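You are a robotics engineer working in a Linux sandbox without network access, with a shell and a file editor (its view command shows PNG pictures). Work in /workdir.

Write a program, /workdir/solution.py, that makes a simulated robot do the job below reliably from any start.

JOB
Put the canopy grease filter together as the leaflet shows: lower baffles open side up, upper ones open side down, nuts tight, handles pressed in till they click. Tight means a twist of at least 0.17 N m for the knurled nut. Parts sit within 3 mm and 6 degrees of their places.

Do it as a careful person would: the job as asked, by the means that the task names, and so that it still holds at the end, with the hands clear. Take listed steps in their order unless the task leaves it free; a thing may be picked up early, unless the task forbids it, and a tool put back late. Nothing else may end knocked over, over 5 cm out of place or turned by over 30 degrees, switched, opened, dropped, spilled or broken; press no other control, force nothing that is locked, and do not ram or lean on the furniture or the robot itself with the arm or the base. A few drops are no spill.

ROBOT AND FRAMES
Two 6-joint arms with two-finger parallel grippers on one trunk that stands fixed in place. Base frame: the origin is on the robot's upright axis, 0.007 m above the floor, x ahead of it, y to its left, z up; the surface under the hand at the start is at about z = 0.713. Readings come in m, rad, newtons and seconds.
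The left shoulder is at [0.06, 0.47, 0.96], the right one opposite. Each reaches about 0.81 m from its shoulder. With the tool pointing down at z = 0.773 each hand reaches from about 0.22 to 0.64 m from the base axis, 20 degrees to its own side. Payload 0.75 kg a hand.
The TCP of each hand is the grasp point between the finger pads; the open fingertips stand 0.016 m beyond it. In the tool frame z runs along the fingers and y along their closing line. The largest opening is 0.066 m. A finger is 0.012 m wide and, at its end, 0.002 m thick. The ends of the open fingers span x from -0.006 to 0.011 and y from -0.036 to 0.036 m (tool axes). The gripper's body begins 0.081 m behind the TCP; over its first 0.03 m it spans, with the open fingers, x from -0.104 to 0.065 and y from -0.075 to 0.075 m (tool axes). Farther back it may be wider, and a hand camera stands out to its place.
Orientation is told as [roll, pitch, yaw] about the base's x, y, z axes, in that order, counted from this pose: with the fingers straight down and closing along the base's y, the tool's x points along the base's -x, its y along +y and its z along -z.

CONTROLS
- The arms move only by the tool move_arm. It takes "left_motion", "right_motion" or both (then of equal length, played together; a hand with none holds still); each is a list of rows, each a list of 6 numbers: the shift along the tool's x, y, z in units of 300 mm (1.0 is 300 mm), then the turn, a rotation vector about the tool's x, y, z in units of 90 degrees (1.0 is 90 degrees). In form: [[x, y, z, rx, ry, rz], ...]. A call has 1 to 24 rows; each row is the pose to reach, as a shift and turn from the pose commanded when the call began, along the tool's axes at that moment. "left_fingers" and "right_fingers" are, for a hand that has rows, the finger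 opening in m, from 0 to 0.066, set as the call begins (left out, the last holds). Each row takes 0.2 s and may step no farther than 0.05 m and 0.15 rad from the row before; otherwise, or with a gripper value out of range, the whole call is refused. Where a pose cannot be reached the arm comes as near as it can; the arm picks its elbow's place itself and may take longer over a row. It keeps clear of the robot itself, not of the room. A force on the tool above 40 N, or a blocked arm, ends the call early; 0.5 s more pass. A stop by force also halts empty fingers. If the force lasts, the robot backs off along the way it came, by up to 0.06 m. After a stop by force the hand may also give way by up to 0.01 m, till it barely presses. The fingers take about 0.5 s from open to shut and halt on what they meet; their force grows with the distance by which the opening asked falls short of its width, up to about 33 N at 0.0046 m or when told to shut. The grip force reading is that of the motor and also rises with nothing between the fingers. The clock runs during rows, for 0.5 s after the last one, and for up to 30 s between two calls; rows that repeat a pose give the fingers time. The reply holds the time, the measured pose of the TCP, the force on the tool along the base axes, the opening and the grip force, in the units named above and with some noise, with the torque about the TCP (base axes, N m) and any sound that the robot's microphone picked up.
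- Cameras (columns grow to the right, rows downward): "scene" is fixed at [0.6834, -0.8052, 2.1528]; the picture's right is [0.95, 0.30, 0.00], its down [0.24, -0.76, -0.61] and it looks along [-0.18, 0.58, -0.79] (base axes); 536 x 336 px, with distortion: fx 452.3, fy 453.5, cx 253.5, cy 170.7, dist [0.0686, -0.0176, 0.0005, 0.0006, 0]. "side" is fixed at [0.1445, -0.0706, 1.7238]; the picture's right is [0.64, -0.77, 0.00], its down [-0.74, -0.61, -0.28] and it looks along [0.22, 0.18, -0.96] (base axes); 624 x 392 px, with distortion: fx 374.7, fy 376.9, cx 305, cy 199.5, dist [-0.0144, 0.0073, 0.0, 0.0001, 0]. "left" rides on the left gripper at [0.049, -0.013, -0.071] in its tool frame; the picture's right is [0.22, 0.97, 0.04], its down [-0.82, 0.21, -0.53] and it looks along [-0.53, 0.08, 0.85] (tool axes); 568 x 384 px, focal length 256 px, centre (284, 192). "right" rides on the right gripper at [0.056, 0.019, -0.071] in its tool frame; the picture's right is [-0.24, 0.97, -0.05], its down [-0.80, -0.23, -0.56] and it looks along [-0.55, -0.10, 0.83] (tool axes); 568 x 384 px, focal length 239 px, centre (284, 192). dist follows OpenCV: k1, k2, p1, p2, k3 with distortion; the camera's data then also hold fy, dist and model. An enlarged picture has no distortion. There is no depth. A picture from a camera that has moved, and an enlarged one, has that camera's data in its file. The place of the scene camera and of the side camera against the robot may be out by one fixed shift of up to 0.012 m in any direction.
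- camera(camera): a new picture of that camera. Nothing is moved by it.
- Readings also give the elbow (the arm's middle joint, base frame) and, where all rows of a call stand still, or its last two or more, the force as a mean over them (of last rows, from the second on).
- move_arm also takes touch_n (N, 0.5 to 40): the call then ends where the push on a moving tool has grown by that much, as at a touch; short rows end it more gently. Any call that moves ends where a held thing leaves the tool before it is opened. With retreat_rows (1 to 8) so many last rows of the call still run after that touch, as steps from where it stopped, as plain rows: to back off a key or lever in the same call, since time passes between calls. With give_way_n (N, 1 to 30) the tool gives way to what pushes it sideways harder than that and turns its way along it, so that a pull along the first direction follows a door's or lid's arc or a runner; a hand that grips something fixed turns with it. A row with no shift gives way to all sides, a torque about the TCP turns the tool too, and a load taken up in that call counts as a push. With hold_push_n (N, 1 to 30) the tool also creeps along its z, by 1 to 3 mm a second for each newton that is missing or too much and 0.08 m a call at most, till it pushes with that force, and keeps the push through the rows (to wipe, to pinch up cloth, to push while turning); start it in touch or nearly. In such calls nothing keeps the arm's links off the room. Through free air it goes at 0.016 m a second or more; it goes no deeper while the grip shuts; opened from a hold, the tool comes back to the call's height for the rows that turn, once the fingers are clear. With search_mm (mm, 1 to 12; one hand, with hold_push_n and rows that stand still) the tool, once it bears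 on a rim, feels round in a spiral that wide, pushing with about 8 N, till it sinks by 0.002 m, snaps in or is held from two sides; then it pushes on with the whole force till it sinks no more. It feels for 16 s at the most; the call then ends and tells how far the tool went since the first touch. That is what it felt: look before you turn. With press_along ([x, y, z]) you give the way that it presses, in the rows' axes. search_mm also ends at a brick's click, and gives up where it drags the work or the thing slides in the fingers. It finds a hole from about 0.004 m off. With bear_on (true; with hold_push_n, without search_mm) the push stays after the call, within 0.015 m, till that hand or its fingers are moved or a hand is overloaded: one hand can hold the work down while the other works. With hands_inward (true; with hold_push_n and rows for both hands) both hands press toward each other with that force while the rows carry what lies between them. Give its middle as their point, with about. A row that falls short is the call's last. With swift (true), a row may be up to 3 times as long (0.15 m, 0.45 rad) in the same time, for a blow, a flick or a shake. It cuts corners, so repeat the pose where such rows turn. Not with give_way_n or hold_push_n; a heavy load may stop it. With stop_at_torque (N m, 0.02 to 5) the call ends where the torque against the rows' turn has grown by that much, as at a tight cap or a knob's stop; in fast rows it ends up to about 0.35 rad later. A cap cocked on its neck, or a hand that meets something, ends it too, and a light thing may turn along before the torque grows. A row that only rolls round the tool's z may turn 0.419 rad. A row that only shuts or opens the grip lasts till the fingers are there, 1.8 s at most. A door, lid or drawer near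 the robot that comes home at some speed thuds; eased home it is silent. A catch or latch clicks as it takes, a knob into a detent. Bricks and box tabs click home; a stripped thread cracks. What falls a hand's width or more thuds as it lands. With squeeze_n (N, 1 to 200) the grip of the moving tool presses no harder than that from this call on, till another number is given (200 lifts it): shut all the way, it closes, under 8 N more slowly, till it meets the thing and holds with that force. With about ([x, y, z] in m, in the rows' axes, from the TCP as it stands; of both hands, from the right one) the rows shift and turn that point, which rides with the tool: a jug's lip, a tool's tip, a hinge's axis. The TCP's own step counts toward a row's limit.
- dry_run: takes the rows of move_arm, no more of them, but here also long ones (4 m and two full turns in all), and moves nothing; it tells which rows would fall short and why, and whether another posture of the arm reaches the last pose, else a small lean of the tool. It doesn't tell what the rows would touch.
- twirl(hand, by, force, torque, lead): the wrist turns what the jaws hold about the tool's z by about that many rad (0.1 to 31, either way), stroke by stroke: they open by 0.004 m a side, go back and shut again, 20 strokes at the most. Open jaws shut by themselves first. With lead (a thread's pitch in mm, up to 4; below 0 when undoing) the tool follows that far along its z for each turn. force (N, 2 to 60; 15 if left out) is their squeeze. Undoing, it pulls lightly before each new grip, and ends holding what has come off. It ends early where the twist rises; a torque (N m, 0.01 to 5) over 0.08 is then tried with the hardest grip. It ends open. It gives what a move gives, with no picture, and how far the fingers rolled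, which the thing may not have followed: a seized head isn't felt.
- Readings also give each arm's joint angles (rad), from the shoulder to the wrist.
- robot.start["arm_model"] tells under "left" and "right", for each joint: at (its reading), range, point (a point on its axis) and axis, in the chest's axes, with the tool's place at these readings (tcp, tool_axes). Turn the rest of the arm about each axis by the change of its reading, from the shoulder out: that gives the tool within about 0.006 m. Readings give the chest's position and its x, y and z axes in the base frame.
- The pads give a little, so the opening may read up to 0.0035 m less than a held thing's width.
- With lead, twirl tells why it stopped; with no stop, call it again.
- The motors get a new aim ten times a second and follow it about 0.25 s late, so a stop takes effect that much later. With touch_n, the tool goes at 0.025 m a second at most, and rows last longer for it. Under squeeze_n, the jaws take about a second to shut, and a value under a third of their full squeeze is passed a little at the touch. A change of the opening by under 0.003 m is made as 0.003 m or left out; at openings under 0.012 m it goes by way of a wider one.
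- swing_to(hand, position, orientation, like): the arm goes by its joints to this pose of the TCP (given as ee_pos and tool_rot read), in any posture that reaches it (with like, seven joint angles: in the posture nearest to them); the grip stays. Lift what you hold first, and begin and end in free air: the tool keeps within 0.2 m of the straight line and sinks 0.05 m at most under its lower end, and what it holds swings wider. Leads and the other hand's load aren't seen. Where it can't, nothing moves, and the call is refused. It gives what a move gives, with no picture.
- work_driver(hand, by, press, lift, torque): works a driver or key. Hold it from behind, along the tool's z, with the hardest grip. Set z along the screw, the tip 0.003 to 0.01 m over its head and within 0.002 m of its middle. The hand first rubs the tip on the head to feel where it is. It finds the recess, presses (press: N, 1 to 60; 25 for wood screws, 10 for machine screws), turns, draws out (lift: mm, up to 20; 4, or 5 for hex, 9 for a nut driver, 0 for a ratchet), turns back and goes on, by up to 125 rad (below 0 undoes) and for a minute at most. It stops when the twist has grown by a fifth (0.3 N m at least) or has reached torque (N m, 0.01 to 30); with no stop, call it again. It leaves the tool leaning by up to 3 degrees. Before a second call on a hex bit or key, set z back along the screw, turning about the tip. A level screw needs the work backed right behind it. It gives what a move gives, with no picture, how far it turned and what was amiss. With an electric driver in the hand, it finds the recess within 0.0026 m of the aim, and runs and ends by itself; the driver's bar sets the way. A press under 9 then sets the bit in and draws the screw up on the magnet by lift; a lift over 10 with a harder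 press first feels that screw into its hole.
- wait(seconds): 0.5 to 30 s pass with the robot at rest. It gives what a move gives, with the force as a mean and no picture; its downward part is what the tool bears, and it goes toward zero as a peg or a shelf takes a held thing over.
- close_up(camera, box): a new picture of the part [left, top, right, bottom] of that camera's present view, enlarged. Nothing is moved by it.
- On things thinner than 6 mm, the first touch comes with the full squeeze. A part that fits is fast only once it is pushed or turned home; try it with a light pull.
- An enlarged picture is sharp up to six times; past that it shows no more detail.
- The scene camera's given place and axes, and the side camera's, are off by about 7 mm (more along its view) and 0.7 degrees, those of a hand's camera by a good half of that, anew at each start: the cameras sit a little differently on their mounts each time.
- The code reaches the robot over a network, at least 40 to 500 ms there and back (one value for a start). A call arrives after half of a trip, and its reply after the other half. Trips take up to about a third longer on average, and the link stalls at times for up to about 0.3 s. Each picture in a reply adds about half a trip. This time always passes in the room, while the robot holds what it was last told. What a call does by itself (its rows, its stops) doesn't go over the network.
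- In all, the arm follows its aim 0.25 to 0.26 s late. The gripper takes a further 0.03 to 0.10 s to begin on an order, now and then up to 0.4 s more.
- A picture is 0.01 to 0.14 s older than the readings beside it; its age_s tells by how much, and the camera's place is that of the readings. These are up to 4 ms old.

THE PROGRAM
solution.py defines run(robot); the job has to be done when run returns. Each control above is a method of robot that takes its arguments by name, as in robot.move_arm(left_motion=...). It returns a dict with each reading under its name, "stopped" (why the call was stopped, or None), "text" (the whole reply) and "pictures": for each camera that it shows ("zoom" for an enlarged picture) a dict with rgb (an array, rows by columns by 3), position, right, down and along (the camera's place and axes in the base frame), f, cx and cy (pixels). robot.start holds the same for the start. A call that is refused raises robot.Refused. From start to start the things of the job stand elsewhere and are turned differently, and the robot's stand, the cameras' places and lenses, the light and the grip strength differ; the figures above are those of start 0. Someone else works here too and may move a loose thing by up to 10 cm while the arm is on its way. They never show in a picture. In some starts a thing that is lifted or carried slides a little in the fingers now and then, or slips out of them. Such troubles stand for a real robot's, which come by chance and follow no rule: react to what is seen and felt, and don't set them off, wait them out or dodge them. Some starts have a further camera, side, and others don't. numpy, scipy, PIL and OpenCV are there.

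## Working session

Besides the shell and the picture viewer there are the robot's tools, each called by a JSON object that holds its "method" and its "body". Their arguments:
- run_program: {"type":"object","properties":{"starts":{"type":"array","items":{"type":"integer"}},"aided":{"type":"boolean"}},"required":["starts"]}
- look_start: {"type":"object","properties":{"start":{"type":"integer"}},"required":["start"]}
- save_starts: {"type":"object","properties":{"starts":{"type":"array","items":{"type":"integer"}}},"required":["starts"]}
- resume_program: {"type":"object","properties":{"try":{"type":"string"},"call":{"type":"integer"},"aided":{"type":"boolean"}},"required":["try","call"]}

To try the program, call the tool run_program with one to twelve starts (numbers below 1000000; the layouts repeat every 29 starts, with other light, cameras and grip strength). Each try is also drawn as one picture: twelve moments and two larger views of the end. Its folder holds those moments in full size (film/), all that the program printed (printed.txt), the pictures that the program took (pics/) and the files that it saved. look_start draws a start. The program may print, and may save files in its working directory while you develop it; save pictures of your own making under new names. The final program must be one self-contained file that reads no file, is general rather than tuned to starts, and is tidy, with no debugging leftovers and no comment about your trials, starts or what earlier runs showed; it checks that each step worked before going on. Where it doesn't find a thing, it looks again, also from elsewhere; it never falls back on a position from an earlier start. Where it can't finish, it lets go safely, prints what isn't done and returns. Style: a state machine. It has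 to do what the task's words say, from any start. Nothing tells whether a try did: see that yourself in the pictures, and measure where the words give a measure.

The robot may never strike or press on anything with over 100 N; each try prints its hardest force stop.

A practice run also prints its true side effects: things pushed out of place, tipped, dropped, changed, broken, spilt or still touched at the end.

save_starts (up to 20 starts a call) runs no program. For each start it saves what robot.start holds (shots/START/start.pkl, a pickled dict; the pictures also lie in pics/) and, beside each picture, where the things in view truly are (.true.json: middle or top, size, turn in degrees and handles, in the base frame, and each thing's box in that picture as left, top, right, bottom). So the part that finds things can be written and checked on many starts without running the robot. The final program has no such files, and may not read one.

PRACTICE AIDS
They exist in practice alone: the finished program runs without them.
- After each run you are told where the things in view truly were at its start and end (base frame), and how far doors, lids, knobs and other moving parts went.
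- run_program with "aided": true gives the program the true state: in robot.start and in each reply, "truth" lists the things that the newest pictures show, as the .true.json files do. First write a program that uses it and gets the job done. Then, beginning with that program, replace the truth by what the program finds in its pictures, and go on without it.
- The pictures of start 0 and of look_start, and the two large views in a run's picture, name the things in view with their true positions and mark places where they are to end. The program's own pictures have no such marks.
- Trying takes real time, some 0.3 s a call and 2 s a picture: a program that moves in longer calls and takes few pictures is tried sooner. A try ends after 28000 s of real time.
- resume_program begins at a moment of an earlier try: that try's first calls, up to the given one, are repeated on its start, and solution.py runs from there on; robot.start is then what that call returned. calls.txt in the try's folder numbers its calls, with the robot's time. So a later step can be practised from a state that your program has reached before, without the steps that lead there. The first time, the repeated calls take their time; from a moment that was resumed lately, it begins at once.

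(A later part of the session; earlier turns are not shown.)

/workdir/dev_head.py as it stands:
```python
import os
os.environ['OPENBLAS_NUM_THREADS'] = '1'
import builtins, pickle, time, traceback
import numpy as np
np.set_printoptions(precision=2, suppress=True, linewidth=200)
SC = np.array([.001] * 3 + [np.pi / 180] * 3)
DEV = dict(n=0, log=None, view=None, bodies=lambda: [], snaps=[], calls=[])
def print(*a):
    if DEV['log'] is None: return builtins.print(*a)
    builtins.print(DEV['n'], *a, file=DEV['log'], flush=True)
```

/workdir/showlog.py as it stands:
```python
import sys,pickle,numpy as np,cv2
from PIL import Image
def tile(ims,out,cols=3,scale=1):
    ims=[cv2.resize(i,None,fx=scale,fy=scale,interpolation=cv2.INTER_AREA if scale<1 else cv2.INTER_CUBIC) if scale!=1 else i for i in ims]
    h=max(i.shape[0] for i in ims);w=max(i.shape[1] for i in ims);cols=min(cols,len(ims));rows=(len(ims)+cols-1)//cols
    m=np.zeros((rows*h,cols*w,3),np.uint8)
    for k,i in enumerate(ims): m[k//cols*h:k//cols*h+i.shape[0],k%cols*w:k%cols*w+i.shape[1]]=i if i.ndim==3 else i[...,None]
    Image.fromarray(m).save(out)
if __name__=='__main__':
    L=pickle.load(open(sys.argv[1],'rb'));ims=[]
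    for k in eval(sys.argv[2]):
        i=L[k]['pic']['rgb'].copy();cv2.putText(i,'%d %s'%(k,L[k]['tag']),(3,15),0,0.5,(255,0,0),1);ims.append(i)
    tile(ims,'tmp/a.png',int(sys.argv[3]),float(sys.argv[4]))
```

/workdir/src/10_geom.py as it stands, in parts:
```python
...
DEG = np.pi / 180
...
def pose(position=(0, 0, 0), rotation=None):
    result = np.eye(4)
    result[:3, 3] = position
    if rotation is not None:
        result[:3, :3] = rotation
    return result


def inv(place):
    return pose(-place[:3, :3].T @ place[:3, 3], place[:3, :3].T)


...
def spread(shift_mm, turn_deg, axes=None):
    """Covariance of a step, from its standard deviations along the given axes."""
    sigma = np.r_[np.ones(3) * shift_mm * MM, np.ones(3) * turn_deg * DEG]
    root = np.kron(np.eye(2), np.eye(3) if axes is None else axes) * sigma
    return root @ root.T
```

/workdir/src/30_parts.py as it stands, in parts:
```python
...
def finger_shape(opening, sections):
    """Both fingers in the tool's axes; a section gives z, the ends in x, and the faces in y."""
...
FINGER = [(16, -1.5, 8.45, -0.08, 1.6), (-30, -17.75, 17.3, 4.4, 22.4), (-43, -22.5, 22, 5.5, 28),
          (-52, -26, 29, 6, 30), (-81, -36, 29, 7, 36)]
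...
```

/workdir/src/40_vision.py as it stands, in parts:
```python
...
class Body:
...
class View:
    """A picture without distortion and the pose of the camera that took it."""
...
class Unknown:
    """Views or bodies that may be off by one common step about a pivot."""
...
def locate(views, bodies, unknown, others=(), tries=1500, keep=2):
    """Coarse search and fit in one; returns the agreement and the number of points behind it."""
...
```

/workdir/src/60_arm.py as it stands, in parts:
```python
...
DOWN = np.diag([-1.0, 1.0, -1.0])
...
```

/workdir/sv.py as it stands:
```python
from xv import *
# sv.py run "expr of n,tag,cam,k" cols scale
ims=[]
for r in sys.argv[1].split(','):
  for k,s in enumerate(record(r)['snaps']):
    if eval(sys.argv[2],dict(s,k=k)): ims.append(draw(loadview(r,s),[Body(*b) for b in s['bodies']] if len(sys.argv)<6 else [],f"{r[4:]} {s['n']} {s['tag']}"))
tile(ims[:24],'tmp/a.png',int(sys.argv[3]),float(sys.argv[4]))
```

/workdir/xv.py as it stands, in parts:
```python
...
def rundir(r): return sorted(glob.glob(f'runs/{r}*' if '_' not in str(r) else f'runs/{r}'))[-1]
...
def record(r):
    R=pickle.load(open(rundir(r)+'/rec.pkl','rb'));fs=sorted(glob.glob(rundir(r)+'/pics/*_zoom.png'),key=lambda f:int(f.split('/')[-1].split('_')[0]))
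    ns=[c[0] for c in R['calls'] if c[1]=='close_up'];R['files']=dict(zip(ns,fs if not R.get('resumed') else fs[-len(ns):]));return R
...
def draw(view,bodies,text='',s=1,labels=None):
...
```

View /workdir/tmp/a.png

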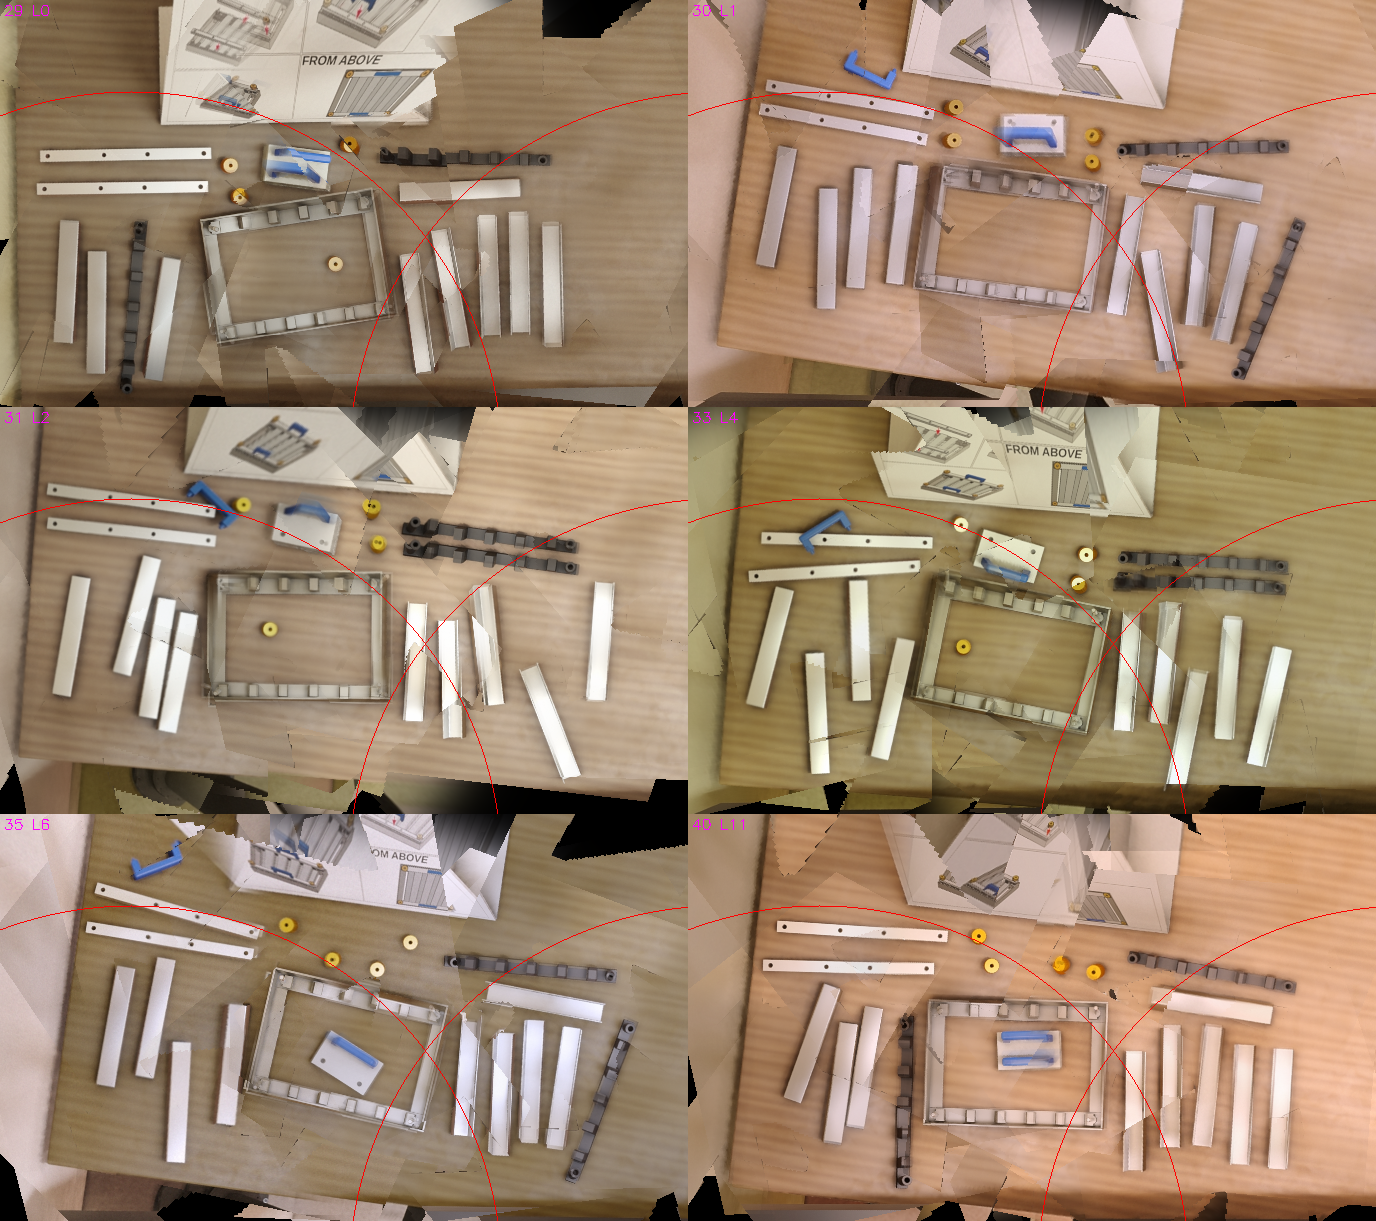

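```bash
cd /workdir && head -8 runs/013_start44/log.txt; grep -h mount runs/01[123]_*/log.txt | awk '{print}' | sed 's/np.float64//' | sort -k2,2 | awk 'NR%3==0' | cut -c1-110 | head -30; python sv.py 013_start44 "k<6" 3 0.8 x
```

```text
3 frame 0 0.79 773
7 left mount [-0.97  4.42  6.23  0.13 -0.41  0.67] (np.float64(0.5365598724020622), 608)
11 left mount [ 2.95  7.72  6.31 -0.09  0.07 -0.04] (np.float64(0.31389062513606797), 583)
15 left mount [-2.71  7.44 11.    0.38 -0.45  1.72] (np.float64(0.6101377646506634), 568)
19 left mount [-3.54 -2.24 11.5   0.14 -0.54 -2.17] (np.float64(0.5027320881222462), 594)
23 left mount [-2.38  6.94 10.96  0.19 -0.82  1.46] (np.float64(0.5658430164965801), 569)
27 left mount [10.71 -3.16  8.63  0.04 -0.28 -0.09] (np.float64(0.29201166230980585), 608)
31 left mount [-2.51  7.07 10.59  0.07 -0.49  1.66] (np.float64(0.5850113727549374), 571)
15 left mount [-2.71  7.44 11.    0.38 -0.45  1.72] ((0.6101377646506634), 568)
23 left mount [-2.38  6.94 10.96  0.19 -0.82  1.46] ((0.5658430164965801), 569)
35 left mount [ 1.36  2.3  10.55  0.22 -0.25 -0.17] ((0.4233587773572629), 592)
47 left mount [-2.31  7.22 10.66  0.18 -0.73  1.66] ((0.589645863707785), 571)
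59 left mount [-0.9   0.41  5.57  0.14 -0.51 -0.97] ((0.5918196242702944), 626)
6 left mount [ 0.47  0.93 -0.25 -0.08 -0.09  0.1 ] ((0.7681840094777731), 649)
6 left mount [ 1.65  0.78 -2.   -0.39  0.08 -0.06] ((0.8277489371554319), 632)
6 left mount [ 4.11  1.26  2.84 -0.16 -0.22  0.25] ((0.8155756001831126), 562)
6 left mount [-0.83 -4.75  3.33  0.06  0.24  0.39] ((0.7721997532315784), 641)
6 left mount [-10.76  -2.41   1.45   0.02  -0.12   0.14] ((0.7314662426069257), 569)
6 left mount [-4.79 -0.15  9.81 -0.25  0.33 -0.  ] ((0.78784835722283), 625)
63 left mount [-2.51  7.12 10.78  0.19 -0.63  1.58] ((0.6047048989252687), 568)
7 left mount [ 4.37 -4.51 -3.95  0.02  0.13 -0.27] ((0.7676407370275002), 645)
7 left mount [-2.75 -2.35 -6.27 -0.37  0.28 -0.02] ((0.8045445289390357), 660)
7 left mount [-5.09 -1.45  1.61 -0.36 -0.22 -0.17] ((0.7956912929392168), 662)
7 left mount [-6.36 -1.15  4.8  -0.33 -0.3  -1.08] ((0.48522449019659836), 632)
75 left mount [ 8.24 -1.7   7.69  0.09 -0.12  0.  ] ((0.2650514569549976), 617)
21 right mount [ 0.74  0.45 -1.34  0.19 -0.18  0.14] ((0.8230537985883322), 587)
21 right mount [ 2.   -1.71  8.32 -0.11  0.27  0.37] ((0.7445567553616803), 632)
21 right mount [ 2.54 -1.68 -0.8  -0.07  0.11  0.12] ((0.8024232920437169), 646)
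21 right mount [ 2.86  0.72 -4.85 -0.05  0.33  0.07] ((0.7491598853984148), 654)
21 right mount [-0.14  0.94  5.61 -0.21 -0.16  0.25] ((0.7862785586588703), 622)
21 right mount [-1.68  2.5   0.15  0.24 -0.22 -0.16] ((0.7695982014502282), 651)
22 right mount [ 1.2   1.65 -4.95 -0.18  0.16  0.17] ((0.7623073360777417), 657)
22 right mount [ 2.28  1.63 -3.47  0.19 -0.08  0.48] ((0.7792735819389688), 614)
22 right mount [ 4.47 -1.26 -6.59 -0.37  0.11  0.27] ((0.7752548048661175), 648)
22 right mount [-4.03 -2.49  9.97  0.03  0.07  0.21] ((0.7981641596764603), 532)
```

View /workdir/tmp/a.png

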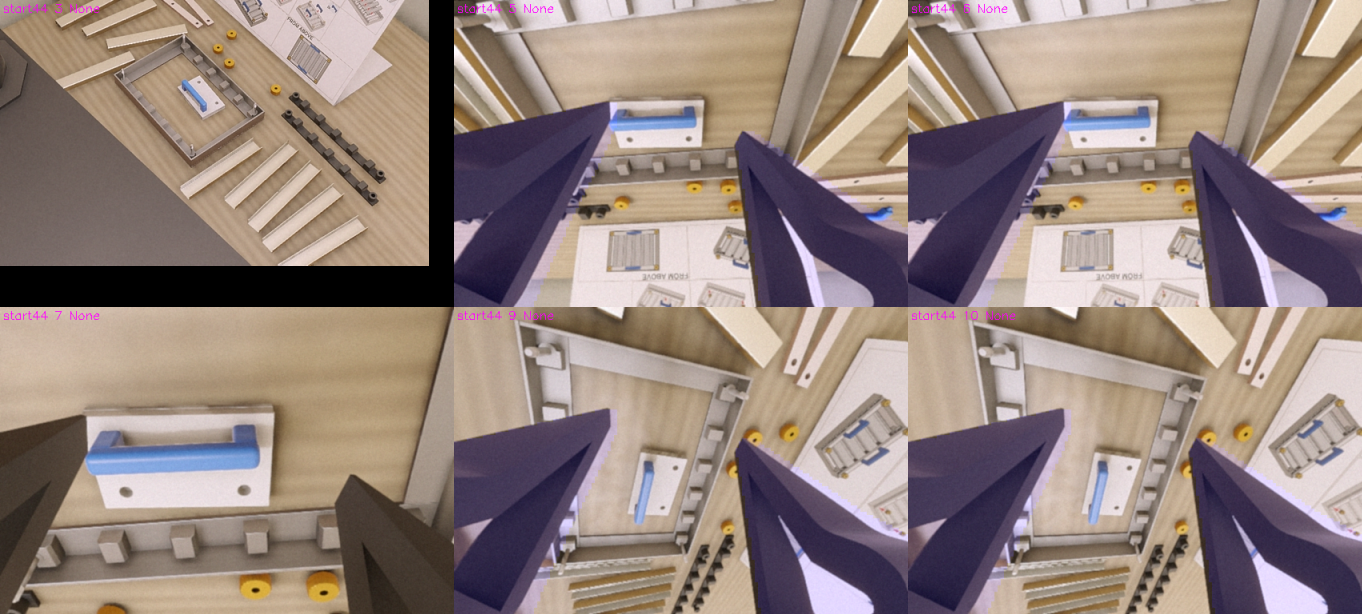

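```bash
cd /workdir && cat > t18.py <<'EOF'
from xv import *
def pairs(r):
    R=record(r);out=[]
    for l in open(rundir(r)+'/log.txt'):
        if ' mount ' in l:
            n=int(l.split()[0]);name=l.split()[1];vs=[]
            for m in (n-1,n):
                f=R['files'][m][:-4];p=json.load(open(f+'.json'));p['rgb']=cv2.imread(f+'.png')[...,::-1];vs.append(View(p))
            rep=[c for c in R['calls'] if c[0]<n and c[1]=='move_arm'][-1][3]
            tool=pose(rep[name+'_ee_pos'],Rotation.from_euler('xyz',rep[name+'_tool_rot']).as_matrix()@DOWN)
            out.append((n,name,vs,inv(tool)@vs[0].pose,rep[name+'_grip_width']))
    return out
if __name__=='__main__':
  ims=[]
  for r,k,st in (('013_start44',2,[-2.7,7.4,11,0,0,0]),('013_start44',0,[-2.7,7.4,11,0,0,0])):
    n,name,vs,told,op=pairs(r)[k];print(told[:3,3]*1e3,op,vs[0].focal)
    fingers=[Body('f',np.eye(4),finger_shape(op,FINGER[:2]))]
    for v in vs:v.pose=told
    u=Unknown(vs,spread(8,.35));print(locate(vs,fingers,u,tries=6000,keep=3),u.total/SC)
    ims+=[draw(v,fingers,s=1.2) for v in vs]
  tile(ims,'tmp/a.png',2,1)
EOF
python t18.py
```

```text
[ 54.72  -9.14 -66.87] 0.0659 235.3
(np.float64(0.7556725816865815), 639) [ 0.55  1.67  2.76 -0.05 -0.48 -0.31]
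[ 54.89  -9.28 -66.91] 0.0659 235.3
(np.float64(0.7632927165452281), 639) [ 0.44  1.95  2.69  0.09 -0.39 -0.28]
```

View /workdir/tmp/a.png

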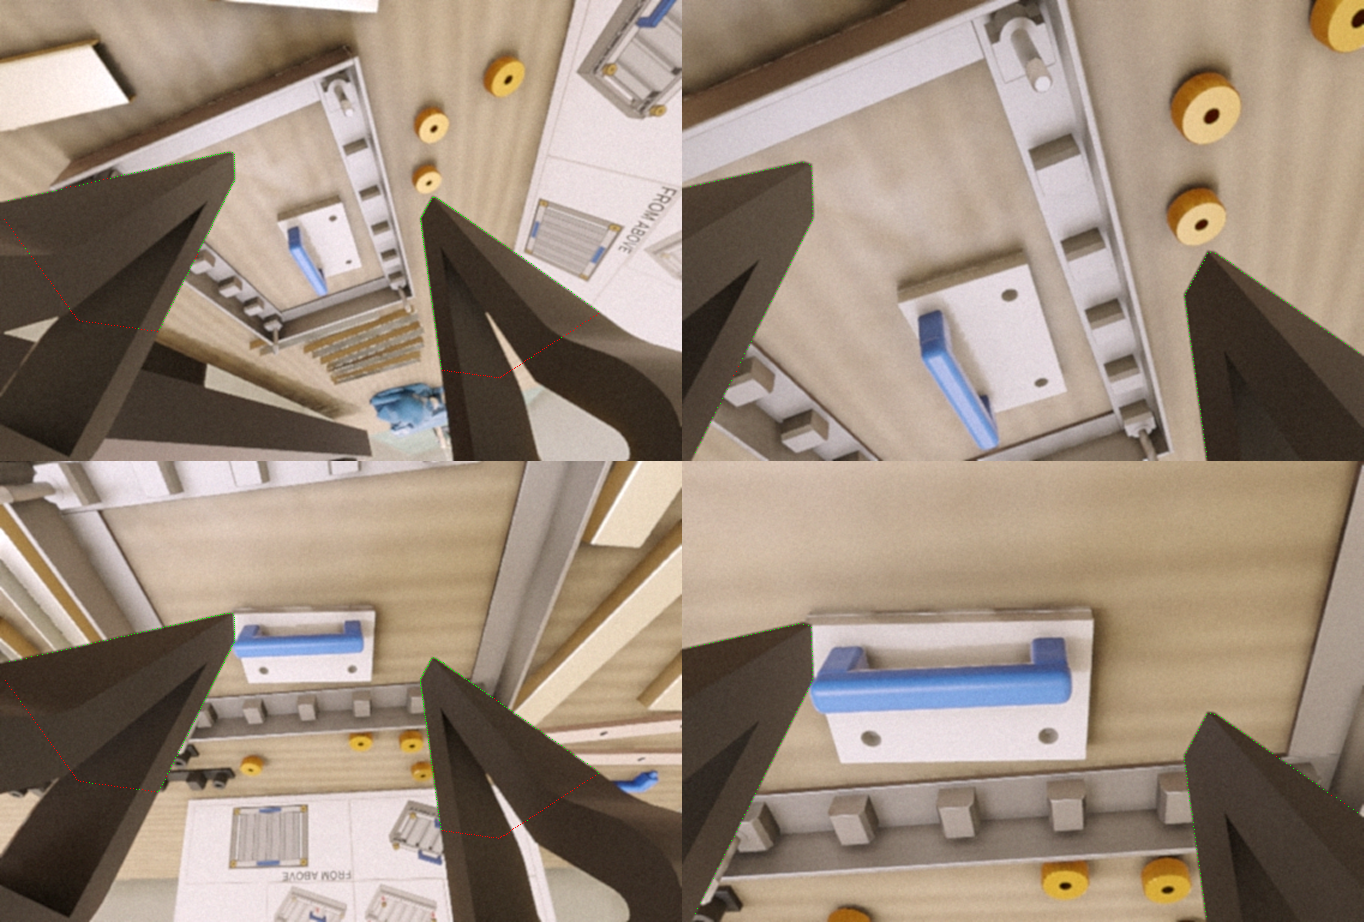

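```bash
cd /workdir && cat > t19.py <<'EOF'
from t18 import *
out=[];t=time.time()
for d in sorted(glob.glob('runs/01[123]_*')):
    r=d.split('/')[1]
    for n,name,vs,told,op in pairs(r)[:5]:
        fingers=[Body('f',np.eye(4),finger_shape(op,FINGER[:2]))]
        for v in vs:v.pose=told
        u=Unknown(vs,spread(6,.35));a=locate(vs,fingers,u,tries=6000,keep=3)[0]
        out.append(a)
        if a<.72 or np.abs(u.total[3:]).max()>.7*DEG: print(r,n,name,round(a,2),u.total/SC)
print(len(out),np.median(out),time.time()-t)
EOF
python t19.py; python - <<'EOF'
from xv import *
for d in sorted(glob.glob('runs/013_*')):
    R=record(d.split('/')[1])
    if R['data'] and 'bodies' in R['data']: print(d,sum(k=='baffle' and p[2,2]>0 for k,p in R['data']['bodies']),sum(k=='baffle' and p[2,2]<0 for k,p in R['data']['bodies']),end='; ')
EOF
```

```text
69 0.7774231192453168 6.3935112953186035Traceback (most recent call last):
  File "<stdin>", line 4, in <module>
TypeError: print() got an unexpected keyword argument 'end'
```

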